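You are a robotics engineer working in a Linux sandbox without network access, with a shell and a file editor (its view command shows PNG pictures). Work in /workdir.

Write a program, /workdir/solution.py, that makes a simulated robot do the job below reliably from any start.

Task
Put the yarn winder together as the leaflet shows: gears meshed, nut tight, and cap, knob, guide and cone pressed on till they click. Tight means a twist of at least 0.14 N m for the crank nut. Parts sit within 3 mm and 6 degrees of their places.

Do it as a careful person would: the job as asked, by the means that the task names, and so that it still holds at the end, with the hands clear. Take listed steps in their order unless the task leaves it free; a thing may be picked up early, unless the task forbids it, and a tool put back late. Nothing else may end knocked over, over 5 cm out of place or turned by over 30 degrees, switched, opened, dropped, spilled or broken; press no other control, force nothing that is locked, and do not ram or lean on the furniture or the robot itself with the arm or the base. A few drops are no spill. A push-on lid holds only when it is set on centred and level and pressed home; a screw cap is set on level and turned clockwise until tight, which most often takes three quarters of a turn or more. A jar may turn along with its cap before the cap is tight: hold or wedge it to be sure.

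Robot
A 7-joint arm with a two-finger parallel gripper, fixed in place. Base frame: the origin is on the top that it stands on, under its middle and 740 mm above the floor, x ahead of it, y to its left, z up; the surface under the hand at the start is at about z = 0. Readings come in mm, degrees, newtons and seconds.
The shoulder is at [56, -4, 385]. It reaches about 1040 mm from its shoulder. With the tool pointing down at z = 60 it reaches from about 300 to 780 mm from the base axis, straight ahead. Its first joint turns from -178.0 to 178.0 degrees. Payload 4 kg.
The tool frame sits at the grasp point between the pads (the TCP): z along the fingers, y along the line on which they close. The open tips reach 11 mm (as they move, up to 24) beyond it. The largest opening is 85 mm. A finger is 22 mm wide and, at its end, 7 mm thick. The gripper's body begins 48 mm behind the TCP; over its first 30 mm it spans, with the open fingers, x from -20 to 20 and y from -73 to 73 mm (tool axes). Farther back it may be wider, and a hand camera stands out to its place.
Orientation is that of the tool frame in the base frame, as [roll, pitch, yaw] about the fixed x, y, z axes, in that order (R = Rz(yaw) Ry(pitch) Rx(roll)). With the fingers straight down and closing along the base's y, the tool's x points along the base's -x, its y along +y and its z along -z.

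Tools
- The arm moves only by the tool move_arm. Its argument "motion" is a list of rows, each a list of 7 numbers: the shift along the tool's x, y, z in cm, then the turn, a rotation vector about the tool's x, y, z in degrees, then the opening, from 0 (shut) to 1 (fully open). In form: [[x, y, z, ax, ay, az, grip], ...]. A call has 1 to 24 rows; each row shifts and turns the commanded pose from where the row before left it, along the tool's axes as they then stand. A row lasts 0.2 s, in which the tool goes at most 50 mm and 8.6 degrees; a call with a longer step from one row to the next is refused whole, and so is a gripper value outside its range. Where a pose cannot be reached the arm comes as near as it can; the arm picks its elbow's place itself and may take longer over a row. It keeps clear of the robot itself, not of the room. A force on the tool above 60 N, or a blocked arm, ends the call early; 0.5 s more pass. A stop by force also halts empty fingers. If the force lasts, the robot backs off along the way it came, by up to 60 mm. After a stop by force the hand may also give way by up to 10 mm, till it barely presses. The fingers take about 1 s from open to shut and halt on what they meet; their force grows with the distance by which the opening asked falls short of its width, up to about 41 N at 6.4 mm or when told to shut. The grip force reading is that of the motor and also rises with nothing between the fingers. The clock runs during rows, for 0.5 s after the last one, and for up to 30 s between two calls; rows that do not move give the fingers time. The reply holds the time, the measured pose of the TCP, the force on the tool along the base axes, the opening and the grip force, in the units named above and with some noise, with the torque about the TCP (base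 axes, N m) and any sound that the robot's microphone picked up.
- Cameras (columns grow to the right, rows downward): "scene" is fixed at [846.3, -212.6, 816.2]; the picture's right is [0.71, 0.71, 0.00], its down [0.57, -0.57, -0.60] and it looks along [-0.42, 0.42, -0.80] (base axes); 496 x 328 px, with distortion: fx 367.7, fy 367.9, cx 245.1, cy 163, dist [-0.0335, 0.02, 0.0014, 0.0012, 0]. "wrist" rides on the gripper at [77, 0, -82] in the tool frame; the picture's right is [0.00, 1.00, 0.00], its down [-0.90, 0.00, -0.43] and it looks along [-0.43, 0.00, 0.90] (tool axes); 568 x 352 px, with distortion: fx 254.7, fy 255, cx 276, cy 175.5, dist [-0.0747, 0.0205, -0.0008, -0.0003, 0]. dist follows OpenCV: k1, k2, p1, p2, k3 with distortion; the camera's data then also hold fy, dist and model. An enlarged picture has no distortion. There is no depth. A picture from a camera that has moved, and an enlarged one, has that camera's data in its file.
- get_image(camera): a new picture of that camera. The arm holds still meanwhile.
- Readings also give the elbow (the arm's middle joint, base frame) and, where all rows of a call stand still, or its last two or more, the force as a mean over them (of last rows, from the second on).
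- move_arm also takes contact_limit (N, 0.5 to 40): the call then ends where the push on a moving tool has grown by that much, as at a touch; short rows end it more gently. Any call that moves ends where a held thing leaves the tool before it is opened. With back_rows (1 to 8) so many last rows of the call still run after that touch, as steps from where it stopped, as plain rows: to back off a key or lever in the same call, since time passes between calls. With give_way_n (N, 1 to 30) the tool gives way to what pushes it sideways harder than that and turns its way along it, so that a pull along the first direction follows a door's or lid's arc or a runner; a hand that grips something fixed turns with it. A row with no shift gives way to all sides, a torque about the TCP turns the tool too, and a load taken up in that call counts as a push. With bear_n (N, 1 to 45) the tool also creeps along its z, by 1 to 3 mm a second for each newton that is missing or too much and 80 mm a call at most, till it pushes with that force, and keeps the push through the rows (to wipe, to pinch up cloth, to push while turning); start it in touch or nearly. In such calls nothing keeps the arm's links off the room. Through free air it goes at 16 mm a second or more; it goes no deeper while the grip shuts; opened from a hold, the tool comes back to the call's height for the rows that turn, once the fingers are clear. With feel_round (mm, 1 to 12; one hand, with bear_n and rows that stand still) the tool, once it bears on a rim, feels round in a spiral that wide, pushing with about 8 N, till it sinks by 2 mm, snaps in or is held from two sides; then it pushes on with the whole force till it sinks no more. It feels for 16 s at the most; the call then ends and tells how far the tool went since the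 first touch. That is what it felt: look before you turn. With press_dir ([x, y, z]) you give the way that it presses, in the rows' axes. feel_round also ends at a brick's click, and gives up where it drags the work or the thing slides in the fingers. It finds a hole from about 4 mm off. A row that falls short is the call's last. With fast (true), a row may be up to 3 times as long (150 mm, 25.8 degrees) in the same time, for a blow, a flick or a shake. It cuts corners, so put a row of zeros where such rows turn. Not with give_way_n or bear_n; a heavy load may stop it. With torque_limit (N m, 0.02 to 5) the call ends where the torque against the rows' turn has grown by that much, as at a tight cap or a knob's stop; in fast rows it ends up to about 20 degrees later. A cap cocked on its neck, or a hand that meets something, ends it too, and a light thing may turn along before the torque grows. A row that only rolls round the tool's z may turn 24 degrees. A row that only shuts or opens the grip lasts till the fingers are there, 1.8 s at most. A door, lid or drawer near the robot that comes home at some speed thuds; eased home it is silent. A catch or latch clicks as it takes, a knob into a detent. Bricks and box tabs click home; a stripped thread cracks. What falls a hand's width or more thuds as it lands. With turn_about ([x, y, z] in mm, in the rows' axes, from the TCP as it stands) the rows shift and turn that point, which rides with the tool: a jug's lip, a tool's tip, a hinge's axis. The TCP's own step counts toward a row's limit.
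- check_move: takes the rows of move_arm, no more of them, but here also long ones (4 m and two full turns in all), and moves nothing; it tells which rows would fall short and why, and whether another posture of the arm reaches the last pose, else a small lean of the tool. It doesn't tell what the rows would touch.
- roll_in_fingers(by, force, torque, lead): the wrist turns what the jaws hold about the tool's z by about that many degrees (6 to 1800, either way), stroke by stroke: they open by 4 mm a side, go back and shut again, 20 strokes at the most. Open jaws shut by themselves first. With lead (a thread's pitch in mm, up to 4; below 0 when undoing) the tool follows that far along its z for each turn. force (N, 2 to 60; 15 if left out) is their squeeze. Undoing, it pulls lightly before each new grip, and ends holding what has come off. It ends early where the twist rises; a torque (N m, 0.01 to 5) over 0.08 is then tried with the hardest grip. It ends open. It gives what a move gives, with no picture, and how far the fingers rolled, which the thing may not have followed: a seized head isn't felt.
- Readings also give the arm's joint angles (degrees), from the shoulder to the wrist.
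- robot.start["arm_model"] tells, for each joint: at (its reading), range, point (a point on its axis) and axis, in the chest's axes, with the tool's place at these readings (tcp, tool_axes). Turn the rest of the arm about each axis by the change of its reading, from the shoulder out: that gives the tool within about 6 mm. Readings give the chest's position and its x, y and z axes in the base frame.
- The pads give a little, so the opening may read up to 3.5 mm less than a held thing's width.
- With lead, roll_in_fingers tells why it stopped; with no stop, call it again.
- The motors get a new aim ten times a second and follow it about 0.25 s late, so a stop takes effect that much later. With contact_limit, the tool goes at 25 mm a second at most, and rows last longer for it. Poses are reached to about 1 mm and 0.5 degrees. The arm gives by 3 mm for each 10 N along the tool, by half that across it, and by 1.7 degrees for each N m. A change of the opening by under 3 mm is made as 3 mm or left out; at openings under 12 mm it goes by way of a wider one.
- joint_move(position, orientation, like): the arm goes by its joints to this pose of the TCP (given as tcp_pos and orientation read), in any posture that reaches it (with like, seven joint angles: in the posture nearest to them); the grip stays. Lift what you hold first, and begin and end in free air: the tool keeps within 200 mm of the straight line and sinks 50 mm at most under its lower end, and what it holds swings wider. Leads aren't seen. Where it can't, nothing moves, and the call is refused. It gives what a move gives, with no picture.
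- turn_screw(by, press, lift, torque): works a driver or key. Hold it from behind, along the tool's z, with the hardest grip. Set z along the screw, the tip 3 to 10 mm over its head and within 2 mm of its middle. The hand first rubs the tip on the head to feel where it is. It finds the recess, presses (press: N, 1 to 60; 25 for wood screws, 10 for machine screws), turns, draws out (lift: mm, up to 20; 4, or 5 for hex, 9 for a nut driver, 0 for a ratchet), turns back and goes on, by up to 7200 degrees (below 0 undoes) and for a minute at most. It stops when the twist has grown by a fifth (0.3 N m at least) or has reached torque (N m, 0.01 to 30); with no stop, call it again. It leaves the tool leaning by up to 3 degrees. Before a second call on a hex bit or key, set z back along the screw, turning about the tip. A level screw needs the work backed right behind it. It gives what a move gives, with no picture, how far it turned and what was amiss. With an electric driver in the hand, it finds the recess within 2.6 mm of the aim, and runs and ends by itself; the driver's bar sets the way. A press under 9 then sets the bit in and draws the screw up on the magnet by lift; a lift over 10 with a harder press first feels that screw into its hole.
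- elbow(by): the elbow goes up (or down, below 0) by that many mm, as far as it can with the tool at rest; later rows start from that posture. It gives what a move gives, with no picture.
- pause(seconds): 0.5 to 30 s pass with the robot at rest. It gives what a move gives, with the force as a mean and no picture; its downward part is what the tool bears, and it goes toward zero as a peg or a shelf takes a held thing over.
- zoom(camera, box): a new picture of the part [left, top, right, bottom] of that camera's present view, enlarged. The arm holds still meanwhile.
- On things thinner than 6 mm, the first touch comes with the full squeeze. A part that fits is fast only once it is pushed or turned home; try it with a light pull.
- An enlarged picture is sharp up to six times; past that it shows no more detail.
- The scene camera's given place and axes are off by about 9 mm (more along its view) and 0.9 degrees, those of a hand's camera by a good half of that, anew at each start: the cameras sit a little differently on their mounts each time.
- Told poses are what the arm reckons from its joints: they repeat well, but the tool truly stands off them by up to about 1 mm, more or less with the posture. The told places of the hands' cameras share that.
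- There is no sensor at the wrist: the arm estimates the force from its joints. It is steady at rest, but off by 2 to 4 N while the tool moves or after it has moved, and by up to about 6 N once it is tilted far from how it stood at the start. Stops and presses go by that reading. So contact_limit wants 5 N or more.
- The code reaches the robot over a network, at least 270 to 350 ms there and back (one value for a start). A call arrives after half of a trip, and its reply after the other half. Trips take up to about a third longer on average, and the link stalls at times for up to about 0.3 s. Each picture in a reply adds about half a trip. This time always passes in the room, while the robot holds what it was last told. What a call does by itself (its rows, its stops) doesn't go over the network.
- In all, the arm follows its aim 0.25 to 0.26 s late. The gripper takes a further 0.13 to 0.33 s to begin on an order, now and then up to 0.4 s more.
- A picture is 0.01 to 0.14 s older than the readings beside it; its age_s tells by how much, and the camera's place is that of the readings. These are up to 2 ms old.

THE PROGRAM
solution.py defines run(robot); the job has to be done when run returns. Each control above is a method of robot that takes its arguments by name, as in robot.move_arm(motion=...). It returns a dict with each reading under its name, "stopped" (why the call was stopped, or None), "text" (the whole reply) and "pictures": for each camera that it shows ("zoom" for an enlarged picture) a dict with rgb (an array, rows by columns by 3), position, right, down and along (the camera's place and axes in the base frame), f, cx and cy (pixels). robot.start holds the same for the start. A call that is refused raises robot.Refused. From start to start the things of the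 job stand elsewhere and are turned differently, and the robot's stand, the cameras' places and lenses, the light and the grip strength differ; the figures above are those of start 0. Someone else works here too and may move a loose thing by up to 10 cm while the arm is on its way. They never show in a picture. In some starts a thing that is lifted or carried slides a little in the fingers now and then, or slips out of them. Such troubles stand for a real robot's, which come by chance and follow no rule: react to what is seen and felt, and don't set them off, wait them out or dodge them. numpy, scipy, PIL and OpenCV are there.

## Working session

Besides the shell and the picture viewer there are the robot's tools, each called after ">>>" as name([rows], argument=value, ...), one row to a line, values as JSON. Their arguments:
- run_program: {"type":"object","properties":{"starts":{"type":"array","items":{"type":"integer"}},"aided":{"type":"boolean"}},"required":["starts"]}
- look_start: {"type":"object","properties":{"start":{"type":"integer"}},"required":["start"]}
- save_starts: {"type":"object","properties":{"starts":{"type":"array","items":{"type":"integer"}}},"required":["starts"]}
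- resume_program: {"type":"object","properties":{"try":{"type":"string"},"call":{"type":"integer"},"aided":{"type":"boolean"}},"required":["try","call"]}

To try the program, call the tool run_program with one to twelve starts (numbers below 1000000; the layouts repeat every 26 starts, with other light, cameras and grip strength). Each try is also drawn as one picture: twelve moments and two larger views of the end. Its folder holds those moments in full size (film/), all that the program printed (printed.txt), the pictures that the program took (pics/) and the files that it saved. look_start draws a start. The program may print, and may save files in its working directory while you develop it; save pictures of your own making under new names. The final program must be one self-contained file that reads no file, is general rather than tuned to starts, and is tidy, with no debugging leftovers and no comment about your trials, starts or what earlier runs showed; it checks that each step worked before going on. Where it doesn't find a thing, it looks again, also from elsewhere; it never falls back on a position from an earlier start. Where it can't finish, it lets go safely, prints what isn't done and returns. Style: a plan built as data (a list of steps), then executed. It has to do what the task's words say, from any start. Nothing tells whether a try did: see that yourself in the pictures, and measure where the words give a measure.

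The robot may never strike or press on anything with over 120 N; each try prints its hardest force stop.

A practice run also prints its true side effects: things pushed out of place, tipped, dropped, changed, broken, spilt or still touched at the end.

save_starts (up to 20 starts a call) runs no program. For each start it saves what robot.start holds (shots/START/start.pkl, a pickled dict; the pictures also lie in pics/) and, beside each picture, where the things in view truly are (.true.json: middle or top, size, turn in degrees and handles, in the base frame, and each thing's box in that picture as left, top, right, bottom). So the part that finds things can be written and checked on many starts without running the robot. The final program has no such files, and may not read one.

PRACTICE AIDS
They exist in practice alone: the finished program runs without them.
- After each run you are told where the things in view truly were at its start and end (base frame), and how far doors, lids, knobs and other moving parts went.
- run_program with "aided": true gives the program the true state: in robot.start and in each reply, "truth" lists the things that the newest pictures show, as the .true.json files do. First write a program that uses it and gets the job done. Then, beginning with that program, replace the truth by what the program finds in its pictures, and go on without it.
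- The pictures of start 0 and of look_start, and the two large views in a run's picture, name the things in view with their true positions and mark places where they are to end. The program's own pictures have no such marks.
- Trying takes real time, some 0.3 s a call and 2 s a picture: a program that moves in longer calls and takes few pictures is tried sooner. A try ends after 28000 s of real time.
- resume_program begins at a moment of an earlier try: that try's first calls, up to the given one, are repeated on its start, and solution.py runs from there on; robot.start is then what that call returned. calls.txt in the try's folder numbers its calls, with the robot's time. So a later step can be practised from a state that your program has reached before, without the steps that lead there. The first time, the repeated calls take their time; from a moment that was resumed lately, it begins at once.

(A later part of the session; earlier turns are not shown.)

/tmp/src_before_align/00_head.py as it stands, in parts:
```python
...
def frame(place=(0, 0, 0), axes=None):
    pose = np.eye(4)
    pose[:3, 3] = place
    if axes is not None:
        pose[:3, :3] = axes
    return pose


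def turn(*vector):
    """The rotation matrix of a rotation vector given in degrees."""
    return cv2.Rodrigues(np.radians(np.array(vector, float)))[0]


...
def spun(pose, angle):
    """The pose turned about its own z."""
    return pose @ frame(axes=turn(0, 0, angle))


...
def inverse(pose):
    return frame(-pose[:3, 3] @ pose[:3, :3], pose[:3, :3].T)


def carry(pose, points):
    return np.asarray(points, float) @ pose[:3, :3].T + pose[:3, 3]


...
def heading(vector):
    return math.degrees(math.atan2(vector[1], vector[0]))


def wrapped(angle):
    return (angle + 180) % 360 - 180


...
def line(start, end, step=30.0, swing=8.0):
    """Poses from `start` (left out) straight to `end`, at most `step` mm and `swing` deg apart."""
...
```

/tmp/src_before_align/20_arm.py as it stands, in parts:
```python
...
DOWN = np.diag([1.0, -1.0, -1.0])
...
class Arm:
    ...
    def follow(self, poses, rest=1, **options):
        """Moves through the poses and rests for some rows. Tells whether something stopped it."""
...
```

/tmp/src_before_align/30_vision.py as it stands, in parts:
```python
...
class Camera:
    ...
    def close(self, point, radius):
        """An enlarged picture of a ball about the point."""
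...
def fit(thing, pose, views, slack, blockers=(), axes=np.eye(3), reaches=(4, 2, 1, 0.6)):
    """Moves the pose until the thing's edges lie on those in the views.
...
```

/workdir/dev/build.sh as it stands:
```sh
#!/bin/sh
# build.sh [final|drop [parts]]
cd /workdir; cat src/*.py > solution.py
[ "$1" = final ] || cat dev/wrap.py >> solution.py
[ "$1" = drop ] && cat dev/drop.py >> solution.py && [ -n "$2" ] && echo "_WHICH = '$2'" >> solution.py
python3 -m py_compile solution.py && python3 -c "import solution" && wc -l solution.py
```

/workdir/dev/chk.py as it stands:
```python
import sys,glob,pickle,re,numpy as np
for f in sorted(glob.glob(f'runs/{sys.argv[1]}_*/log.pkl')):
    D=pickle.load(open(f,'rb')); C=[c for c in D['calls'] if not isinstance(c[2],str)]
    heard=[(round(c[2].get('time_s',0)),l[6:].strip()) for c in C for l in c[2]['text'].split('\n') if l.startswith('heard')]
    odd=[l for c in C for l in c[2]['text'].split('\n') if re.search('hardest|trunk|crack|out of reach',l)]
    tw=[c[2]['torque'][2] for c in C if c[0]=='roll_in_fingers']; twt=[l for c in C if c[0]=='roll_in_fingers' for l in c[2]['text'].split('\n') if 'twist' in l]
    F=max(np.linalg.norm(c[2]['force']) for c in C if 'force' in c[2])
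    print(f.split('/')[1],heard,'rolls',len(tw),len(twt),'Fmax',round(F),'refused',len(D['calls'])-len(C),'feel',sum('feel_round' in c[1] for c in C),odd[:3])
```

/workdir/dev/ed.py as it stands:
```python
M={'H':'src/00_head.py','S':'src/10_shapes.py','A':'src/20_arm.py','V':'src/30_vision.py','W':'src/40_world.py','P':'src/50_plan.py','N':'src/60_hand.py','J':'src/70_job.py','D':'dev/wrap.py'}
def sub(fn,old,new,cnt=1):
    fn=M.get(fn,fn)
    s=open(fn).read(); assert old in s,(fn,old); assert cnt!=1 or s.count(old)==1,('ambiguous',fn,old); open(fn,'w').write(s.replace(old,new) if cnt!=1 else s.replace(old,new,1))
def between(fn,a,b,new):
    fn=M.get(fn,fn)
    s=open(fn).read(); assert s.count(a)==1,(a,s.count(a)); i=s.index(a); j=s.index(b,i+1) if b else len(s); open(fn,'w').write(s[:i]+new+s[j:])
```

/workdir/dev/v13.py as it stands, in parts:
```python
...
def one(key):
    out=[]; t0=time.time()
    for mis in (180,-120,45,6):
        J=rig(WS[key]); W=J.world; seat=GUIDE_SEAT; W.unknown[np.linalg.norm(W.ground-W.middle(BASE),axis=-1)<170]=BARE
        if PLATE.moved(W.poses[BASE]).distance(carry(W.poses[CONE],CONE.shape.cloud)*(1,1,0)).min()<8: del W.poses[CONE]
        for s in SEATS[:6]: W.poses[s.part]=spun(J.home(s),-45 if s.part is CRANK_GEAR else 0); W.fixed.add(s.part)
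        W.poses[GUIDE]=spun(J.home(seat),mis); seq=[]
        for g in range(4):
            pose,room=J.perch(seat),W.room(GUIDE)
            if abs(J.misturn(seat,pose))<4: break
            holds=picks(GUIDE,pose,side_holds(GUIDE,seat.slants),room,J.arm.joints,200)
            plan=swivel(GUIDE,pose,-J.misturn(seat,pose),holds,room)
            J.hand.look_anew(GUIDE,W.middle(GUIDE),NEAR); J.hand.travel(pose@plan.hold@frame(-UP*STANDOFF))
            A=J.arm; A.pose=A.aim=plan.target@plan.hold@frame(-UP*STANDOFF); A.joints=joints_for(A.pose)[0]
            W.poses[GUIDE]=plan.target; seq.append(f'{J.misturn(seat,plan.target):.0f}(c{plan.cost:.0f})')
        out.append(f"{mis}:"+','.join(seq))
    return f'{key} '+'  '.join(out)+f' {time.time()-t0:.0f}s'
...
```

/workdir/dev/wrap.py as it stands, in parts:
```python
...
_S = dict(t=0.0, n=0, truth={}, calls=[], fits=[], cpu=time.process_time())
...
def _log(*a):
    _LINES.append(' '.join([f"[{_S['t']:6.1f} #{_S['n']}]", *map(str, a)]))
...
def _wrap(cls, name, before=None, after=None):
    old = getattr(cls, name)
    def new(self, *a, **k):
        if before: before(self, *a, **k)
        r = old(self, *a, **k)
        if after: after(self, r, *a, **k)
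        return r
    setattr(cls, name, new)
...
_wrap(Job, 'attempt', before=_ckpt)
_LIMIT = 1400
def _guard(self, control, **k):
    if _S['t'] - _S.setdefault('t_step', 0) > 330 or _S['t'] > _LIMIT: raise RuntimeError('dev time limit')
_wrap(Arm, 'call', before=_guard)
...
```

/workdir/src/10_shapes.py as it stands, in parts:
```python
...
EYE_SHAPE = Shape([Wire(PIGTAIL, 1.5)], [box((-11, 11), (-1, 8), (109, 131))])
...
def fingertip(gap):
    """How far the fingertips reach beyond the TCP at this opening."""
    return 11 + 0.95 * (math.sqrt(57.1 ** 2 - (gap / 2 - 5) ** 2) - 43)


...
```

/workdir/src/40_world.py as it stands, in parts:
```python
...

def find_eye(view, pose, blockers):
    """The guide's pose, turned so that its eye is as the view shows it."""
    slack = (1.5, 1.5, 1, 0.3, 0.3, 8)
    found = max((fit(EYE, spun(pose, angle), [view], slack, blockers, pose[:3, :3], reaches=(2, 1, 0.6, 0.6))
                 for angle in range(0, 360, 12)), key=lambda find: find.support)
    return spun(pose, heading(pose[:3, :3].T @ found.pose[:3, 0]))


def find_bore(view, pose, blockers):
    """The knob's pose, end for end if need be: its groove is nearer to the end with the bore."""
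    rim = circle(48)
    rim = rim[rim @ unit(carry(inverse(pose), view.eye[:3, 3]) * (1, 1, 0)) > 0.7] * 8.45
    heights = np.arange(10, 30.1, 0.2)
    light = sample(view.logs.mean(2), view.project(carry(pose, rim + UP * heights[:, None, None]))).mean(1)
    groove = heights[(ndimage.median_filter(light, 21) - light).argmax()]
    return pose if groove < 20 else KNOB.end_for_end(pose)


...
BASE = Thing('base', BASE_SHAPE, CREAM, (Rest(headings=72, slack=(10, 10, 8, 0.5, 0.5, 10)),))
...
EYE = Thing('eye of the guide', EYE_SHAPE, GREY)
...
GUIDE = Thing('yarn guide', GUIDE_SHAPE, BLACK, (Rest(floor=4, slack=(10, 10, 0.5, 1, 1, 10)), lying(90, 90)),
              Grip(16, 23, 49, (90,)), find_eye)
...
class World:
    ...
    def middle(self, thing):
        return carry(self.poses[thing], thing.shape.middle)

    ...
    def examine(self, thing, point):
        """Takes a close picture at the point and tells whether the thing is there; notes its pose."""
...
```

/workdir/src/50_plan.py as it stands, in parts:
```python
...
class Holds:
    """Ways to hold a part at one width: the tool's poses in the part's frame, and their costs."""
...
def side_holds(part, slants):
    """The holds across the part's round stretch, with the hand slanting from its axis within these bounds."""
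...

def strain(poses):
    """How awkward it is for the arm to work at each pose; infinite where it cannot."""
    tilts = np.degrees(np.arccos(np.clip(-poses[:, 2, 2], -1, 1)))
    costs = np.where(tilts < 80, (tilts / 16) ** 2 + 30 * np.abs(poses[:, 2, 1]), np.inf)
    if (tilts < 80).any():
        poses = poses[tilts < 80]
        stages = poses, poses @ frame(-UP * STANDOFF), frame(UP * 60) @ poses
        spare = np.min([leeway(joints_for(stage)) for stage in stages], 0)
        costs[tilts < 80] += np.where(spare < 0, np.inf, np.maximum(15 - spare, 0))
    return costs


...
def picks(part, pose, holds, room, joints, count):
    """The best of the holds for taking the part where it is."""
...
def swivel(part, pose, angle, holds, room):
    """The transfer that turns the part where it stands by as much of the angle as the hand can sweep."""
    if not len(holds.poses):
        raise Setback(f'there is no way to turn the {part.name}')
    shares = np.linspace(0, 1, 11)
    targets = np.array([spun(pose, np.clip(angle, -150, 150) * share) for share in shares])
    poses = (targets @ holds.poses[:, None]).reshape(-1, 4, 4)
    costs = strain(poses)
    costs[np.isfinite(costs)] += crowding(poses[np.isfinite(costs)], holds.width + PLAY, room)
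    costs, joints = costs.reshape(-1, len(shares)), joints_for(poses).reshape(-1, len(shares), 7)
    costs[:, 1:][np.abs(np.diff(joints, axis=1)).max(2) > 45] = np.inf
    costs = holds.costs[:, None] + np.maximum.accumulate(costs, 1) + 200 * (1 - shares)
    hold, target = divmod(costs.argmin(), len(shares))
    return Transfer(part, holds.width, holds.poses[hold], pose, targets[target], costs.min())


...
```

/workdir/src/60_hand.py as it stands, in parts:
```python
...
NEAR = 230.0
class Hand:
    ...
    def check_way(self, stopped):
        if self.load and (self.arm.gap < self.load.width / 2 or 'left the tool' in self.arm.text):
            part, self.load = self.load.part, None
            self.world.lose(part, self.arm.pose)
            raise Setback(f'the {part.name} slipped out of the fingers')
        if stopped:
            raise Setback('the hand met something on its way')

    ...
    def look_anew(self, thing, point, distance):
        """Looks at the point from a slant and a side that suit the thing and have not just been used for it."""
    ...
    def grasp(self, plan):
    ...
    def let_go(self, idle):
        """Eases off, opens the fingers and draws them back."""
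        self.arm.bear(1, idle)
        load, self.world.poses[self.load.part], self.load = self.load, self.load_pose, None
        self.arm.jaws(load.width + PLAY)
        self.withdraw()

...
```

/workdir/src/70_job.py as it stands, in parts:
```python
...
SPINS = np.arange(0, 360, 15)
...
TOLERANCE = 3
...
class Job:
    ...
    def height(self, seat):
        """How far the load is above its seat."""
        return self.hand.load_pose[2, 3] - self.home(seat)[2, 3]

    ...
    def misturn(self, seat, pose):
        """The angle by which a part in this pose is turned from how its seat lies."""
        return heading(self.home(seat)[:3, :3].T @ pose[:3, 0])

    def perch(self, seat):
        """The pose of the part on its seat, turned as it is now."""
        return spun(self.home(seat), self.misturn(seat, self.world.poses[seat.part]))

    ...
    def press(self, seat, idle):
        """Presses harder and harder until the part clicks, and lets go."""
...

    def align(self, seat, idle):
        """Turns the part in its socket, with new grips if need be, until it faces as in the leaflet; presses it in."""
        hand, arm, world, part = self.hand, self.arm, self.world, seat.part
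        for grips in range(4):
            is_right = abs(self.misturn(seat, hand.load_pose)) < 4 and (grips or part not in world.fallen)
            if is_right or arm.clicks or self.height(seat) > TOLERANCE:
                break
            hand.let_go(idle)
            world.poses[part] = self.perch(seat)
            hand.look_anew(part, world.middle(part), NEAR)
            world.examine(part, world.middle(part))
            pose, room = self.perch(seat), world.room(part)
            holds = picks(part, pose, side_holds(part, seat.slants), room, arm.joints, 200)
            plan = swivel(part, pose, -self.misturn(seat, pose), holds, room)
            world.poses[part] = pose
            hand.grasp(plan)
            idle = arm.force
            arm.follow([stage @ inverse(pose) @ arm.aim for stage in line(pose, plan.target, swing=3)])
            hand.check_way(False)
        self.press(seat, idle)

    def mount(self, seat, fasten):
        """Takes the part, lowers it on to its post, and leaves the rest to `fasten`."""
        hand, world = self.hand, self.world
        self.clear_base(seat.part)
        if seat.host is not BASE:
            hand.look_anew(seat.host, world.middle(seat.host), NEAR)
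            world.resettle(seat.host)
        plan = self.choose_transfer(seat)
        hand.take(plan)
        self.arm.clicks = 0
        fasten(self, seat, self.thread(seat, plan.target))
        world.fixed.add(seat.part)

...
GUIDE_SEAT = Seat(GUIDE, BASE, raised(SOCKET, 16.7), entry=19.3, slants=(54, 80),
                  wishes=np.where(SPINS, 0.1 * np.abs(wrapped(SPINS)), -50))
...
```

View /workdir/out/a.png

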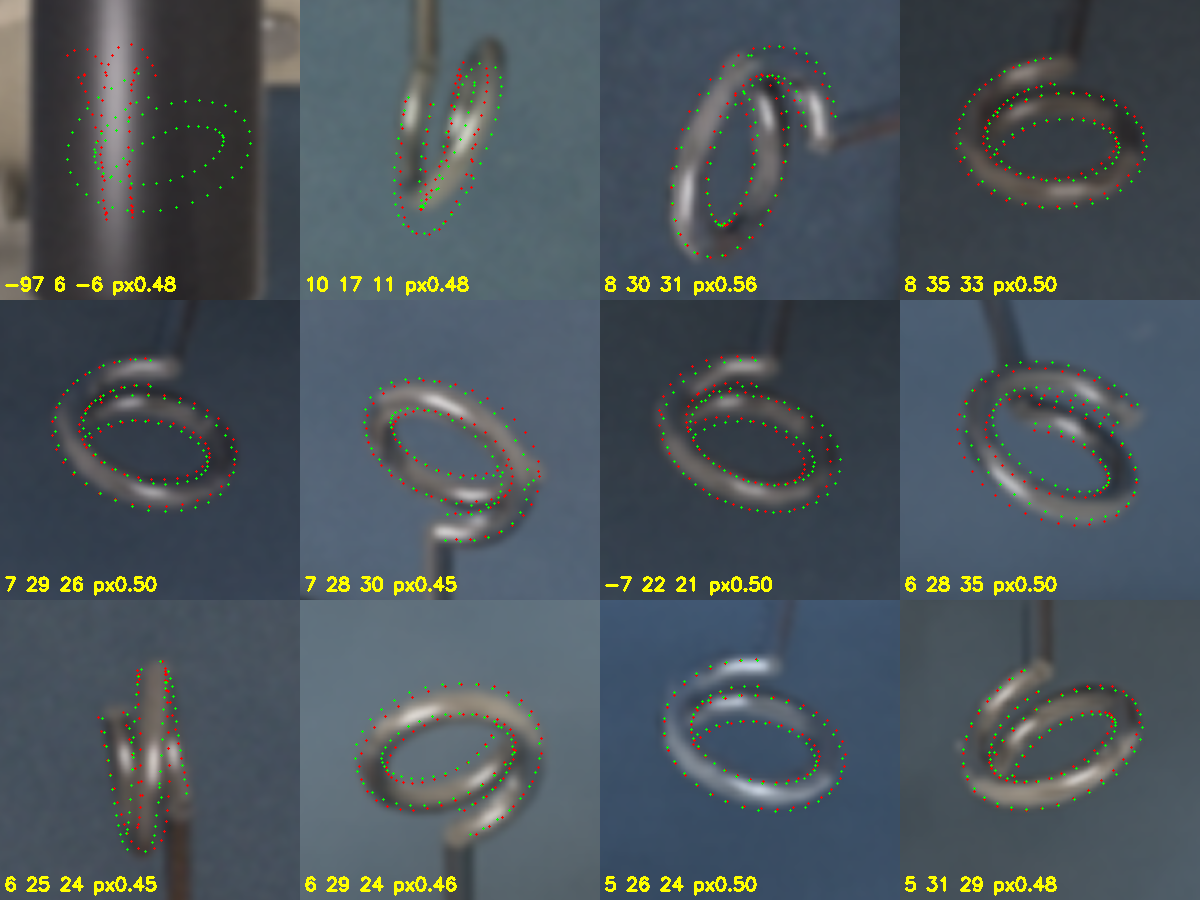

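```bash
cd /workdir && rm out/eyes.pkl && python3 - <<'E'
import sys; sys.path.insert(0,'dev')
from ed import *
between('W','def find_eye(','def find_bore(','''def find_eye(view, pose, blockers):
    """The guide's pose, turned so that its eye is as a closer picture from the same place shows it."""
    view, slack = view.camera.close(carry(pose, EYE_SHAPE.middle), 30), (1.5, 1.5, 1, 0.3, 0.3, 8)
    found = max((fit(EYE, spun(pose, angle), [view], slack, blockers, pose[:3, :3], reaches=(2, 1, 0.6, 0.6))
                 for angle in range(0, 360, 12)), key=lambda find: find.support)
    return spun(pose, heading(pose[:3, :3].T @ found.pose[:3, 0]))


''')
sub('P','''def strain(poses):''','''EYE_HOLDS = Holds(21, np.array([frame((0, 4, 113 + fingertip(21)), turn(0, 0, angle) @ DOWN) for angle in (-90, 90)]),
                  np.zeros(2))


def strain(poses):''')
sub('P',"np.clip(angle, -150, 150) * share","np.clip(angle, -175, 175) * share")
between('J','    def align(self','    def mount(self','''    def turn_in_place(self, seat, holds):
        """Grasps the part on its seat and turns it towards how the seat lies. Gives the force read before that."""
        hand, arm, world, part = self.hand, self.arm, self.world, seat.part
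        pose = world.poses[part] = self.perch(seat)
        room = world.room(part)
        plan = swivel(part, pose, -self.misturn(seat, pose), picks(part, pose, holds, room, arm.joints, 30), room)
        hand.grasp(plan)
        idle = arm.force
        arm.follow([stage @ inverse(pose) @ arm.aim for stage in line(pose, plan.target, swing=5)])
        hand.check_way(False)
        return idle

    def align(self, seat, idle):
        """Presses the guide in. If it stands askew, first turns it by its eye until it faces as in the leaflet."""
        hand, world, part = self.hand, self.world, seat.part
        is_askew = self.setbacks < 3 and (part in world.fallen or abs(self.misturn(seat, hand.load_pose)) > 3)
        for turns in range(4):
            if not is_askew or self.arm.clicks or self.height(seat) > TOLERANCE:
                break
            hand.let_go(idle)
            world.poses[part] = self.perch(seat)
            hand.look_anew(part, world.middle(part), NEAR)
            world.examine(part, world.middle(part))
            is_askew = turns < 3 and abs(self.misturn(seat, world.poses[part])) > 12
            idle = self.turn_in_place(seat, EYE_HOLDS if is_askew else side_holds(part, seat.slants))
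        self.press(seat, idle)

''')
E
cat > dev/askew.py <<'E'


# ---- dev: the guide goes in askew
GUIDE_SEAT.wishes[:] = np.where(np.abs(wrapped(SPINS)) < 40, 500, -50)
_wrap(Job, 'turn_in_place', before=lambda s, seat, h: _log('TURN', h.width, 'misturn', round(s.misturn(seat, s.world.poses[GUIDE]), 1), 'true', round(wrapped(_S['truth']['yarn guide']['yaw'] - heading(s.world.poses[BASE][:3, 0])), 1)))
E
python3 - <<'E'
s=open('/workdir/dev/v13.py').read()
s=s.replace("side_holds(GUIDE,seat.slants),room,J.arm.joints,200)","EYE_HOLDS if abs(J.misturn(seat,pose))>12 else side_holds(GUIDE,seat.slants),room,J.arm.joints,30)").replace("(180,-120,45,6)","(180,-120,100,45,-30,11,-11)")
open('/workdir/dev/v13.py','w').write(s)
E
export OMP_NUM_THREADS=1; timeout 570 python3 dev/v13.py
```

```text
0 180:5(c7),0(c56)  -120:0(c3)  100:-0(c3)  45:-0(c3)  -30:0(c6)  11:-0(c55)  -11:-2(c99) 4s
1 180:5(c10),0(c43)  -120:0(c4)  100:0(c6)  45:-0(c4)  -30:0(c3)  11:2(c92)  -11:-0(c44) 4s
2 180:5(c9),0(c26)  -120:0(c3)  100:-0(c5)  45:0(c3)  -30:0(c7)  11:-0(c30)  -11:-0(c30) 4s
3 180:5(c9),0(c34)  -120:-0(c3)  100:-0(c5)  45:-0(c3)  -30:-0(c8)  11:-0(c37)  -11:-0(c37) 4s
4 180:5(c1),0(c25)  -120:0(c5)  100:0(c3)  45:-0(c3)  -30:0(c1)  11:-0(c28)  -11:0(c32) 4s
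5 180:5(c5),0(c44)  -120:-0(c2)  100:-0(c2)  45:-0(c2)  -30:-0(c3)  11:-0(c53)  -11:-0(c52) 4s
6 180:5(c1),0(c45)  -120:0(c6)  100:-0(c4)  45:0(c2)  -30:-0(c1)  11:-0(c50)  -11:0(c57) 4s
7 180:5(c3),-0(c28)  -120:0(c6)  100:0(c4)  45:0(c7)  -30:-0(c3)  11:0(c37)  -11:0(c37) 4s
8 180:5(c6),0(c51)  -120:0(c3)  100:0(c3)  45:0(c3)  -30:-0(c4)  11:0(c58)  -11:-4(c135),0(c46) 5s
9 180:5(c1),-0(c25)  -120:0(c5)  100:-0(c3)  45:-0(c3)  -30:-0(c1)  11:-0(c29)  -11:-0(c32) 5s
10 180:5(c7),0(c40)  -120:0(c3)  100:-0(c3)  45:-0(c3)  -30:0(c6)  11:0(c43)  -11:0(c43) 4s
11 180:5(c7),0(c40)  -120:0(c3)  100:-0(c3)  45:0(c3)  -30:0(c6)  11:0(c44)  -11:0(c44) 4s
12 180:5(c2),-0(c29)  -120:0(c6)  100:-0(c4)  45:0(c2)  -30:-0(c2)  11:0(c45)  -11:-0(c42) 5s
13 180:5(c2),0(c41)  -120:-0(c4)  100:-0(c2)  45:0(c4)  -30:0(c2)  11:0(c50)  -11:-0(c51) 5s
14 180:5(c4),0(c48)  -120:0(c2)  100:-0(c2)  45:-0(c3)  -30:-0(c2)  11:0(c52)  -11:-2(c91) 4s
15 180:5(c6),0(c27)  -120:0(c1)  100:0(c2)  45:-0(c1)  -30:0(c5)  11:-0(c32)  -11:-0(c32) 6s
16 180:5(c7),0(c34)  -120:0(c4)  100:-0(c4)  45:0(c4)  -30:-0(c6)  11:-0(c38)  -11:-0(c38) 4s
17 180:5(c4),-0(c52)  -120:0(c2)  100:0(c2)  45:-0(c3)  -30:-0(c2)  11:-0(c52)  -11:0(c51) 4s
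18 180:5(c4),0(c27)  -120:0(c2)  100:-0(c2)  45:-0(c3)  -30:0(c2)  11:0(c34)  -11:0(c33) 4s
19 180:5(c4),0(c38)  -120:0(c2)  100:0(c1)  45:0(c3)  -30:-0(c2)  11:0(c48)  -11:0(c44) 4s
20 180:5(c6),0(c38)  -120:0(c2)  100:-0(c2)  45:-0(c2)  -30:-0(c5)  11:0(c45)  -11:-0(c44) 5s
21 180:5(c2),-0(c28)  -120:0(c4)  100:0(c2)  45:-0(c4)  -30:-0(c2)  11:-0(c34)  -11:-0(c34) 4s
22 180:5(c9),0(c34)  -120:0(c3)  100:-0(c5)  45:-0(c2)  -30:0(c8)  11:0(c39)  -11:0(c38) 4s
23 180:5(c6),-0(c52)  -120:0(c4)  100:0(c4)  45:-0(c4)  -30:-0(c5)  11:-0(c52)  -11:-3(c121) 3s
24 180:5(c6),0(c46)  -120:0(c1)  100:-0(c2)  45:-0(c1)  -30:-0(c4)  11:0(c50)  -11:-0(c50) 4s
25 180:5(c1),0(c49)  -120:0(c5)  100:0(c3)  45:-0(c3)  -30:0(c1)  11:-0(c52)  -11:-0(c50) 4s
```

```bash
cd /workdir && sed -i 's/world.poses\[part\])) > 12$/world.poses[part])) > 8/' src/70_job.py && grep -n "turns < 3" src/70_job.py && dev/build.sh && cat dev/askew.py >> solution.py && python3 -c "import solution"
```

```text
258:            is_askew = turns < 3 and abs(self.misturn(seat, world.poses[part])) > 8
2140 solution.py
```

>>> run_program(starts=[207,208,209,213,214,215,216,221,222,229], aided=true)

```text
start 207: the program ran to its end; ended at 792 s after 312 calls; force stops 0; side effects: none; picture: runs/037_start207/film.png
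truly, at the start (base frame, mm): small gear middle [407.0, 403.0, 27.0], turned 77.0 degrees; idler gear middle [130.0, 341.0, 12.0], turned 146.0 degrees; crank gear middle [288.0, 177.0, 13.0], turned -78.0 degrees; crank nut middle [471.0, 152.0, 8.0], turned -177.0 degrees; axle cap middle [419.0, 204.0, 8.0], turned -174.0 degrees; crank knob middle [739.0, 499.0, 9.0], turned 158.0 degrees; yarn guide middle [766.0, 273.0, 69.0], turned -21.0 degrees; winding cone middle [693.0, 246.0, 44.0], turned 144.0 degrees
truly, at the end (base frame, mm): idler gear middle [425.0, 295.0, 30.0], turned 135.0 degrees; crank gear middle [493.0, 295.0, 31.0], turned -40.0 degrees; crank nut middle [493.0, 295.0, 50.0], turned -177.0 degrees; axle cap middle [426.0, 295.0, 51.0], turned -156.0 degrees; crank knob middle [515.0, 277.0, 48.0], turned -3.0 degrees; yarn guide middle [305.0, 295.0, 82.0], turned 1.0 degrees; winding cone middle [383.0, 291.0, 114.0], turned 121.0 degrees; leaflet middle [401.0, 556.0, 133.0], turned -2.0 degrees; peg block middle [720.0, 291.0, 17.0], turned -21.0 degrees
END 792

start 208: the program ran to its end; ended at 828 s after 322 calls; force stops 0; side effects: none; picture: runs/037_start208/film.png
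truly, at the start (base frame, mm): small gear middle [486.0, 365.0, 27.0], turned -62.0 degrees; idler gear middle [64.0, 281.0, 12.0], turned 165.0 degrees; crank gear middle [397.0, 100.0, 13.0], turned 139.0 degrees; crank nut middle [421.0, 364.0, 8.0], turned 151.0 degrees; axle cap middle [726.0, 174.0, 8.0], turned 143.0 degrees; crank knob middle [547.0, 130.0, 9.0], turned -142.0 degrees; yarn guide middle [722.0, 291.0, 69.0], turned 2.0 degrees; winding cone middle [532.0, 351.0, 39.0], turned 17.0 degrees; leaflet middle [406.0, 510.0, 133.0], turned 2.0 degrees
truly, at the end (base frame, mm): small gear middle [380.0, 245.0, 45.0], turned -26.0 degrees; idler gear middle [425.0, 245.0, 30.0], turned 157.0 degrees; crank gear middle [493.0, 245.0, 31.0], turned -55.0 degrees; crank nut middle [493.0, 245.0, 50.0], turned 122.0 degrees; axle cap middle [425.0, 245.0, 51.0], turned 143.0 degrees; crank knob middle [509.0, 222.0, 48.0], turned -55.0 degrees; yarn guide middle [305.0, 245.0, 82.0], turned 0.0 degrees; winding cone middle [379.0, 249.0, 114.0], turned -70.0 degrees; leaflet middle [406.0, 510.0, 133.0], turned 2.0 degrees; peg block middle [672.0, 290.0, 17.0], turned 2.0 degrees
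[120] put on the small gear: the winding cone is not where it was seen
END 827

start 209: the program ran to its end; ended at 898 s after 359 calls; force stops 0; side effects: none; picture: runs/037_start209/film.png
truly, at the start (base frame, mm): small gear middle [408.0, 135.0, 27.0], turned -89.0 degrees; idler gear middle [320.0, 217.0, 12.0], turned -25.0 degrees; crank gear middle [504.0, 344.0, 13.0], turned 101.0 degrees; crank nut middle [911.0, 196.0, 8.0], turned -126.0 degrees; crank knob middle [776.0, -31.0, 9.0], turned 85.0 degrees; yarn guide middle [801.0, 265.0, 69.0], turned -6.0 degrees; winding cone middle [604.0, 127.0, 38.0], turned -49.0 degrees; peg block middle [751.0, 269.0, 17.0], turned -6.0 degrees
truly, at the end (base frame, mm): small gear middle [480.0, 245.0, 45.0], turned -84.0 degrees; idler gear middle [525.0, 245.0, 30.0], turned -56.0 degrees; crank gear middle [593.0, 245.0, 31.0], turned -44.0 degrees; crank nut middle [593.0, 245.0, 50.0], turned -140.0 degrees; axle cap middle [525.0, 245.0, 51.0], turned 79.0 degrees; crank knob middle [613.0, 226.0, 48.0], turned -48.0 degrees; yarn guide middle [405.0, 245.0, 82.0], turned 1.0 degrees; winding cone middle [485.0, 246.0, 114.0], turned -171.0 degrees; leaflet middle [480.0, 508.0, 133.0], turned 0.0 degrees; peg block middle [751.0, 269.0, 17.0], turned -6.0 degrees
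[832] press on the cone: the winding cone slipped out of the fingers
END 898

start 213: the program ran to its end; ended at 887 s after 338 calls; force stops 0; side effects: none; picture: runs/037_start213/film.png
truly, at the start (base frame, mm): small gear middle [457.0, 320.0, 27.0], turned -136.0 degrees; idler gear middle [249.0, 339.0, 12.0], turned 75.0 degrees; crank gear middle [151.0, 233.0, 13.0], turned 107.0 degrees; crank nut middle [765.0, 231.0, 8.0], turned -62.0 degrees; axle cap middle [481.0, 95.0, 8.0], turned 77.0 degrees; crank knob middle [458.0, 143.0, 9.0], turned 72.0 degrees; yarn guide middle [759.0, 348.0, 69.0], turned 2.0 degrees; winding cone middle [532.0, 98.0, 39.0], turned 15.0 degrees
truly, at the end (base frame, mm): small gear middle [430.0, 245.0, 45.0], turned -123.0 degrees; idler gear middle [475.0, 244.0, 30.0], turned 68.0 degrees; crank gear middle [543.0, 245.0, 31.0], turned -40.0 degrees; crank nut middle [543.0, 245.0, 50.0], turned -91.0 degrees; axle cap middle [475.0, 245.0, 51.0], turned 152.0 degrees; crank knob middle [565.0, 227.0, 48.0], turned 157.0 degrees; yarn guide middle [355.0, 245.0, 82.0], turned 0.0 degrees; winding cone middle [428.0, 248.0, 114.0], turned -57.0 degrees; leaflet middle [470.0, 524.0, 133.0], turned 0.0 degrees; peg block middle [710.0, 346.0, 17.0], turned 2.0 degrees
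END 887

start 214: the program ran to its end; ended at 774 s after 308 calls; force stops 0; side effects: none; picture: runs/037_start214/film.png
truly, at the start (base frame, mm): small gear middle [428.0, 166.0, 27.0], turned -86.0 degrees; idler gear middle [246.0, 201.0, 12.0], turned 87.0 degrees; crank gear middle [394.0, 64.0, 13.0], turned 96.0 degrees; crank nut middle [650.0, 155.0, 8.0], turned -24.0 degrees; axle cap middle [716.0, 162.0, 8.0], turned -21.0 degrees; crank knob middle [507.0, 84.0, 9.0], turned -130.0 degrees; yarn guide middle [765.0, 263.0, 69.0], turned -17.0 degrees; winding cone middle [875.0, 145.0, 33.0], turned 175.0 degrees; leaflet middle [525.0, 476.0, 133.0], turned 6.0 degrees; peg block middle [717.0, 278.0, 17.0], turned -17.0 degrees
truly, at the end (base frame, mm): small gear middle [430.0, 245.0, 45.0], turned -70.0 degrees; idler gear middle [476.0, 245.0, 30.0], turned 89.0 degrees; crank gear middle [543.0, 245.0, 31.0], turned -43.0 degrees; crank nut middle [543.0, 245.0, 50.0], turned -8.0 degrees; axle cap middle [475.0, 245.0, 51.0], turned -17.0 degrees; crank knob middle [564.0, 226.0, 48.0], turned -58.0 degrees; yarn guide middle [355.0, 245.0, 82.0], turned 0.0 degrees; winding cone middle [430.0, 250.0, 115.0], turned -88.0 degrees; leaflet middle [525.0, 476.0, 133.0], turned 6.0 degrees; peg block middle [717.0, 278.0, 17.0], turned -17.0 degrees
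END 773

start 215: the program ran to its end; ended at 939 s after 376 calls; force stops 0; side effects: none; picture: runs/037_start215/film.png
truly, at the start (base frame, mm): small gear middle [550.0, -21.0, 27.0], turned -9.0 degrees; idler gear middle [806.0, 168.0, 12.0], turned -15.0 degrees; crank gear middle [560.0, 200.0, 13.0], turned 122.0 degrees; crank nut middle [391.0, 143.0, 8.0], turned -28.0 degrees; axle cap middle [354.0, 73.0, 8.0], turned 117.0 degrees; crank knob middle [484.0, -105.0, 9.0], turned 96.0 degrees; yarn guide middle [223.0, -236.0, 69.0], turned -174.0 degrees; winding cone middle [342.0, -194.0, 43.0], turned 100.0 degrees; brass nut middle [690.0, 406.0, 8.0], turned 45.0 degrees
truly, at the end (base frame, mm): small gear middle [470.0, 53.0, 45.0], turned 6.0 degrees; idler gear middle [438.0, 21.0, 30.0], turned -71.0 degrees; crank gear middle [390.0, -27.0, 31.0], turned -173.0 degrees; crank nut middle [390.0, -27.0, 50.0], turned -43.0 degrees; axle cap middle [438.0, 21.0, 51.0], turned 104.0 degrees; crank knob middle [363.0, -31.0, 48.0], turned -117.0 degrees; yarn guide middle [524.0, 106.0, 82.0], turned -136.0 degrees; winding cone middle [467.0, 50.0, 114.0], turned 42.0 degrees; leaflet middle [628.0, -156.0, 133.0], turned -136.0 degrees; peg block middle [273.0, -230.0, 17.0], turned -174.0 degrees
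[814] press on the cone: the winding cone is not where it was seen
END 939

start 216: the program ran to its end; ended at 813 s after 324 calls; force stops 0; side effects: none; picture: runs/037_start216/film.png
truly, at the start (base frame, mm): small gear middle [50.0, 366.0, 27.0], turned 60.0 degrees; idler gear middle [323.0, 391.0, 12.0], turned -165.0 degrees; crank gear middle [341.0, 180.0, 13.0], turned -115.0 degrees; crank nut middle [630.0, 189.0, 8.0], turned -4.0 degrees; axle cap middle [461.0, 199.0, 8.0], turned 122.0 degrees; crank knob middle [797.0, 136.0, 9.0], turned 87.0 degrees; yarn guide middle [711.0, 326.0, 69.0], turned -18.0 degrees; winding cone middle [509.0, 307.0, 40.0], turned -55.0 degrees; leaflet middle [347.0, 557.0, 133.0], turned 3.0 degrees
truly, at the end (base frame, mm): idler gear middle [375.0, 295.0, 30.0], turned -172.0 degrees; crank gear middle [443.0, 295.0, 31.0], turned -44.0 degrees; crank nut middle [443.0, 295.0, 50.0], turned 26.0 degrees; axle cap middle [376.0, 295.0, 51.0], turned 122.0 degrees; crank knob middle [463.0, 276.0, 48.0], turned -41.0 degrees; yarn guide middle [255.0, 295.0, 82.0], turned 1.0 degrees; winding cone middle [331.0, 299.0, 114.0], turned -104.0 degrees; leaflet middle [347.0, 557.0, 133.0], turned 3.0 degrees; peg block middle [663.0, 341.0, 17.0], turned -18.0 degrees
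END 812

start 221: the program ran to its end; ended at 902 s after 353 calls; force stops 0; side effects: none; picture: runs/037_start221/film.png
truly, at the start (base frame, mm): small gear middle [349.0, -122.0, 27.0], turned 26.0 degrees; idler gear middle [300.0, -29.0, 12.0], turned -2.0 degrees; crank gear middle [415.0, 56.0, 13.0], turned 169.0 degrees; crank nut middle [650.0, -392.0, 8.0], turned 176.0 degrees; axle cap middle [619.0, -311.0, 8.0], turned 65.0 degrees; crank knob middle [691.0, -160.0, 9.0], turned -114.0 degrees; yarn guide middle [810.0, -348.0, 69.0], turned -47.0 degrees; winding cone middle [473.0, -124.0, 37.0], turned -165.0 degrees; leaflet middle [738.0, 73.0, 133.0], turned -45.0 degrees; peg block middle [776.0, -313.0, 17.0], turned -47.0 degrees
truly, at the end (base frame, mm): small gear middle [513.0, -95.0, 45.0], turned 30.0 degrees; idler gear middle [545.0, -128.0, 30.0], turned 92.0 degrees; crank gear middle [593.0, -175.0, 31.0], turned -87.0 degrees; crank nut middle [593.0, -176.0, 50.0], turned -139.0 degrees; axle cap middle [545.0, -128.0, 51.0], turned 93.0 degrees; crank knob middle [594.0, -203.0, 48.0], turned -104.0 degrees; yarn guide middle [460.0, -42.0, 82.0], turned -46.0 degrees; winding cone middle [516.0, -99.0, 114.0], turned 134.0 degrees; leaflet middle [738.0, 73.0, 133.0], turned -45.0 degrees; peg block middle [776.0, -313.0, 17.0], turned -47.0 degrees
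END 902

start 222: the program ran to its end; ended at 839 s after 334 calls; force stops 0; side effects: none; picture: runs/037_start222/film.png
truly, at the start (base frame, mm): small gear middle [182.0, 364.0, 27.0], turned 27.0 degrees; idler gear middle [457.0, 174.0, 12.0], turned -73.0 degrees; crank gear middle [185.0, 223.0, 13.0], turned -151.0 degrees; crank nut middle [716.0, 142.0, 8.0], turned 123.0 degrees; axle cap middle [284.0, 171.0, 8.0], turned 102.0 degrees; crank knob middle [546.0, 197.0, 9.0], turned 25.0 degrees; yarn guide middle [788.0, 319.0, 69.0], turned 6.0 degrees; winding cone middle [548.0, 318.0, 28.0], turned -179.0 degrees; leaflet middle [345.0, 552.0, 133.0], turned 1.0 degrees; flower painting middle [-85.0, 405.0, 60.0], turned 0.0 degrees; ledge peg middle [-31.0, 285.0, 25.0], turned 0.0 degrees
truly, at the end (base frame, mm): small gear middle [380.0, 295.0, 45.0], turned 28.0 degrees; idler gear middle [425.0, 295.0, 30.0], turned -43.0 degrees; crank gear middle [493.0, 295.0, 31.0], turned -42.0 degrees; crank nut middle [493.0, 295.0, 50.0], turned -177.0 degrees; axle cap middle [426.0, 295.0, 51.0], turned 74.0 degrees; crank knob middle [514.0, 276.0, 48.0], turned -54.0 degrees; yarn guide middle [305.0, 295.0, 82.0], turned 2.0 degrees; winding cone middle [377.0, 292.0, 114.0], turned 33.0 degrees; leaflet middle [345.0, 552.0, 133.0], turned 1.0 degrees; peg block middle [739.0, 313.0, 17.0], turned 6.0 degrees
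END 839

start 229: the program ran to its end; ended at 913 s after 351 calls; force stops 0; side effects: none; picture: runs/037_start229/film.png
truly, at the start (base frame, mm): small gear middle [584.0, 177.0, 27.0], turned 17.0 degrees; idler gear middle [607.0, 321.0, 12.0], turned 60.0 degrees; crank gear middle [415.0, 248.0, 13.0], turned 20.0 degrees; crank nut middle [468.0, -103.0, 8.0], turned 118.0 degrees; axle cap middle [500.0, -66.0, 8.0], turned -51.0 degrees; crank knob middle [320.0, 110.0, 9.0], turned -92.0 degrees; yarn guide middle [210.0, -232.0, 69.0], turned -101.0 degrees; winding cone middle [497.0, 119.0, 37.0], turned 40.0 degrees; leaflet middle [629.0, -139.0, 133.0], turned -135.0 degrees; peg block middle [219.0, -184.0, 17.0], turned -101.0 degrees
truly, at the end (base frame, mm): small gear middle [471.0, 53.0, 45.0], turned 28.0 degrees; idler gear middle [438.0, 21.0, 30.0], turned 17.0 degrees; crank gear middle [390.0, -27.0, 31.0], turned -180.0 degrees; crank nut middle [390.0, -27.0, 50.0], turned 133.0 degrees; axle cap middle [438.0, 21.0, 51.0], turned -51.0 degrees; crank knob middle [362.0, -27.0, 48.0], turned 148.0 degrees; yarn guide middle [524.0, 106.0, 82.0], turned -137.0 degrees; winding cone middle [466.0, 52.0, 114.0], turned 19.0 degrees; leaflet middle [629.0, -139.0, 133.0], turned -135.0 degrees; peg block middle [219.0, -183.0, 17.0], turned -101.0 degrees
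END 913
```

```bash
cd /workdir && python3 dev/chk.py 037; for d in runs/037_*; do echo $d $(grep TURN $d/log.txt | cut -d']' -f2); done; awk '/===== press in the guide/,/===== press on the cone/' runs/037_start215/log.txt | cut -c1-150 | sed -n '/threaded/,$p' | grep -v joint
```

```text
037_start207 [(483, 'snap'), (586, 'snap'), (717, 'snap'), (778, 'snap')] rolls 4 2 Fmax 22 refused 0 feel 2 []
037_start208 [(558, 'snap'), (626, 'snap'), (745, 'snap'), (811, 'snap')] rolls 4 2 Fmax 25 refused 0 feel 1 []
037_start209 [(573, 'snap'), (659, 'snap'), (789, 'snap'), (832, 'thud'), (882, 'snap')] rolls 4 2 Fmax 20 refused 0 feel 0 []
037_start213 [(565, 'snap'), (679, 'snap'), (806, 'snap'), (870, 'snap')] rolls 4 2 Fmax 24 refused 0 feel 1 []
037_start214 [(488, 'snap'), (559, 'snap'), (693, 'snap'), (756, 'snap')] rolls 4 2 Fmax 21 refused 0 feel 1 []
037_start215 [(560, 'snap'), (659, 'snap'), (785, 'snap'), (917, 'snap')] rolls 4 2 Fmax 25 refused 0 feel 1 []
037_start216 [(525, 'snap'), (616, 'snap'), (736, 'snap'), (796, 'snap')] rolls 4 2 Fmax 22 refused 0 feel 0 []
037_start221 [(634, 'snap'), (690, 'snap'), (817, 'snap'), (885, 'snap')] rolls 4 2 Fmax 27 refused 0 feel 0 []
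037_start222 [(526, 'snap'), (578, 'snap'), (707, 'snap'), (824, 'snap')] rolls 4 2 Fmax 23 refused 0 feel 1 []
037_start229 [(559, 'snap'), (666, 'snap'), (814, 'snap'), (890, 'snap')] rolls 4 2 Fmax 21 refused 0 feel 1 []
runs/037_start207 TURN 21 misturn -47.0 true -45.3 TURN 16 misturn -1.0 true 0.7
runs/037_start208 TURN 21 misturn 60.2 true 59.8 TURN 16 misturn -1.7 true -2.2
runs/037_start209 TURN 21 misturn 58.4 true 58.4 TURN 16 misturn -2.7 true -1.6
runs/037_start213 TURN 21 misturn 75.6 true 75.3 TURN 16 misturn -2.6 true -1.7
runs/037_start214 TURN 21 misturn 76.2 true 75.7 TURN 16 misturn -3.3 true -3.3
runs/037_start215 TURN 21 misturn 123.7 true 121.7 TURN 16 misturn -2.4 true -4.3
runs/037_start216 TURN 21 misturn 90.3 true 88.0 TURN 16 misturn -4.8 true -4.0
runs/037_start221 TURN 21 misturn -73.1 true -73.2 TURN 16 misturn -0.5 true -2.2
runs/037_start222 TURN 21 misturn 79.3 true 79.1 TURN 16 misturn -4.9 true -3.9
runs/037_start229 TURN 21 misturn 119.2 true 119.0 TURN 16 misturn -0.1 true -2.0
[ 717.2 #273] threaded 0.6 off [ 1.8 -3. ]
[ 717.2 #273] let go at [524.4 103.5  17.3] in base [-119.5    3.3   17.3]
[ 718.7 #274]     move_ 3  [523.6 117.8  73.5] tilt 55 F [-1.3 -0.4  1.7] g 15.6  
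[ 720.2 #275]     move_ 1  [523.5 117.8  73.3] tilt 55 F [-1.2 -0.3  0.7] g 25.6  
[ 722.3 #276]     move_ 6  [522.1 162.7 105.2] tilt 55 F [-0.3 -1.4 -0.5] g 25.6  
[ 722.3 #276] look for yarn guide [522.7 106.5  82.2] 230.0
[ 728.0 #279]     move_ 2  [531.8 123.  221.9] tilt 15 F [ 0.4 -0.1 -1. ] g 0.0  
[ 728.0 #281] recognise yarn guide [522.7 106.5  82.2] s=0.40 sup=24 at [523.8 106.4  82.1] tilt 1.0 err [ 0.8  0.4 -0.9] ttilt 0
[ 728.0 #281] TURN 21 misturn 123.7 true 121.7
[ 735.4 #283]     move_ 2  [523.3 110.6 208.9] tilt 0 F [ 0.6 -0.7  0.1] g 30.0  
[ 735.4 #284] measure yarn guide s=0.39 sup=23 at [523.2 106.7  82.2] tilt 0.6 err [ 0.2  0.7 -0.8] ttilt 0 moved [0.5, 0.25, -0.03] [0.3 0.6 0. ]
[ 737.2 #285]     move_ 2  [525.  110.2 194.2] tilt 1 F [ 1.2 -1.2  0.8] g 30.0  
[ 739.7 #286]     move_ 8 {'contact_limit': 9} [524.3 110.3 154. ] tilt 1 F [-0.5 -0.7  0.3] g 30.0  
[ 741.3 #287]     move_ 1  [524.9 110.4 154.4] tilt 0 F [ 1.3 -0.6  0.6] g 19.9  
[ 744.9 #288]     move_ 13  [527.4 105.4 154.3] tilt 0 F [ 0.8 -3.2  3.4] g 19.9  
[ 748.3 #289]     move_ 13  [524.  101.9 154.4] tilt 0 F [ 0.1 -3.3  3.6] g 19.9  
[ 748.3 #289] let go at [522.5 105.4  16.7] in base [-119.6    0.6   16.7]
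[ 749.8 #290]     move_ 3  [524.7 101.1 154.2] tilt 0 F [-1.6 -1.7  1.2] g 19.9  
[ 751.2 #291]     move_ 1  [525.1 101.8 154.4] tilt 1 F [ 0.3 -1.2 -0.1] g 30.4  
[ 753.3 #292]     move_ 6  [524.6 101.3 209.3] tilt 1 F [ 0.6 -0.9 -0.5] g 30.4  
[ 753.3 #292] look for yarn guide [522.7 106.4  82.2] 230.0
[ 758.2 #294]     move_ 2  [539.4  97.5 221.5] tilt 15 F [ 0.4 -0.4  0.2] g 0.0  
[ 758.2 #296] recognise yarn guide [522.7 106.4  82.2] s=0.43 sup=29 at [522.9 106.1  82.2] tilt 0.3 err [-1.1  0.1 -0.8] ttilt 0
[ 758.2 #296] TURN 16 misturn -2.4 true -4.3
[ 771.2 #299]     move_ 2  [524.7 164.1  95. ] tilt 54 F [-1.  -0.7  0.5] g 24.9  
[ 771.2 #300] measure yarn guide s=0.45 sup=32 at [523.9 106.1  82.2] tilt 0.9 err [-0.1  0.1 -0.8] ttilt 0 moved [1.25, -0.37, -0.04] [-0.7  0.6 -0. 
[ 773.1 #301]     move_ 2  [525.8 151.2  85.2] tilt 55 F [-0.2 -1.8  0.5] g 24.9  
[ 775.6 #302]     move_ 8 {'contact_limit': 9} [523.7 118.5  62.8] tilt 55 F [-0.8  0.1 -0.6] g 24.9  
[ 777.3 #303]     move_ 1  [523.8 118.9  62.9] tilt 55 F [-0.5 -0.2 -0.3] g 16.0  
[ 778.6 #304]     move_ 2  [523.5 119.1  62.9] tilt 55 F [-0.1 -1.4  0.1] g 16.0  
[ 780.2 #305]     move_ 4  [523.7 118.8  62.7] tilt 55 F [-1.1  0.   6.5] g 16.0  
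[ 781.9 #306]     move_ 4  [523.8 118.7  62.6] tilt 55 F [-1.9  1.1 10.5] g 16.0  
[ 783.6 #307]     move_ 4  [523.8 118.8  62.5] tilt 55 F [-2.7  1.1 14.7] g 16.0  
[ 785.2 #308]     move_ 4  [523.5 118.9  61.8] tilt 55 F [-4.4  1.8 17. ] g 16.0  ['heard: snap']
[ 785.2 #308] let go at [523.7 105.1  15.6] in base [-120.1    1.7   15.6]
[ 787.2 #309]     move_ 5  [523.5 118.9  61.8] tilt 55 F [-2.5  0.8 10.7] g 16.0  
[ 789.1 #310]     move_ 1  [523.5 118.9  61.7] tilt 55 F [-0.1 -1.1  0.4] g 25.3  
[ 791.3 #311]     move_ 7  [522.4 162.3  88.2] tilt 55 F [ 0.8 -1.4  0.3] g 25.3  
[ 791.3 #311] ===== press on the cone cpu 67
```

```bash
cd /workdir
sed -i "s/> 330 or/> _STEP_LIMIT or/; s/^_LIMIT = 1400/_LIMIT, _STEP_LIMIT = 1400, 330/" dev/wrap.py && dev/build.sh drop nut && echo "_LIMIT = _STEP_LIMIT = 9000" >> solution.py && python3 -c "import solution"
```

```text
2164 solution.py
```

>>> run_program(starts=[192], aided=true)

```text
start 192: the program ran to its end; ended at 908 s after 356 calls; force stops 0; side effects: none; picture: runs/038_start192/film.png
truly, at the start (base frame, mm): small gear middle [341.0, 127.0, 27.0], turned 86.0 degrees; idler gear middle [211.0, 330.0, 12.0], turned 127.0 degrees; crank gear middle [431.0, 142.0, 13.0], turned 20.0 degrees; crank nut middle [615.0, 128.0, 8.0], turned -161.0 degrees; axle cap middle [402.0, 412.0, 8.0], turned -130.0 degrees; crank knob middle [732.0, 111.0, 9.0], turned -58.0 degrees; yarn guide middle [716.0, 374.0, 69.0], turned -6.0 degrees; winding cone middle [609.0, 199.0, 38.0], turned 97.0 degrees
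truly, at the end (base frame, mm): small gear middle [380.0, 295.0, 45.0], turned 96.0 degrees; idler gear middle [425.0, 295.0, 30.0], turned 110.0 degrees; crank gear middle [493.0, 295.0, 31.0], turned -36.0 degrees; crank nut middle [493.0, 295.0, 50.0], turned -177.0 degrees; axle cap middle [426.0, 295.0, 51.0], turned -130.0 degrees; crank knob middle [516.0, 278.0, 48.0], turned 130.0 degrees; yarn guide middle [305.0, 295.0, 82.0], turned -1.0 degrees; winding cone middle [378.0, 299.0, 114.0], turned -62.0 degrees; leaflet middle [413.0, 570.0, 133.0], turned 0.0 degrees; peg block middle [667.0, 379.0, 17.0], turned -6.0 degrees
[232] put on the nut: the crank nut slipped out of the fingers
[508] press on the cap: the fingers did not close on the axle cap
[815] press on the cone: the winding cone does not click
END 908
```

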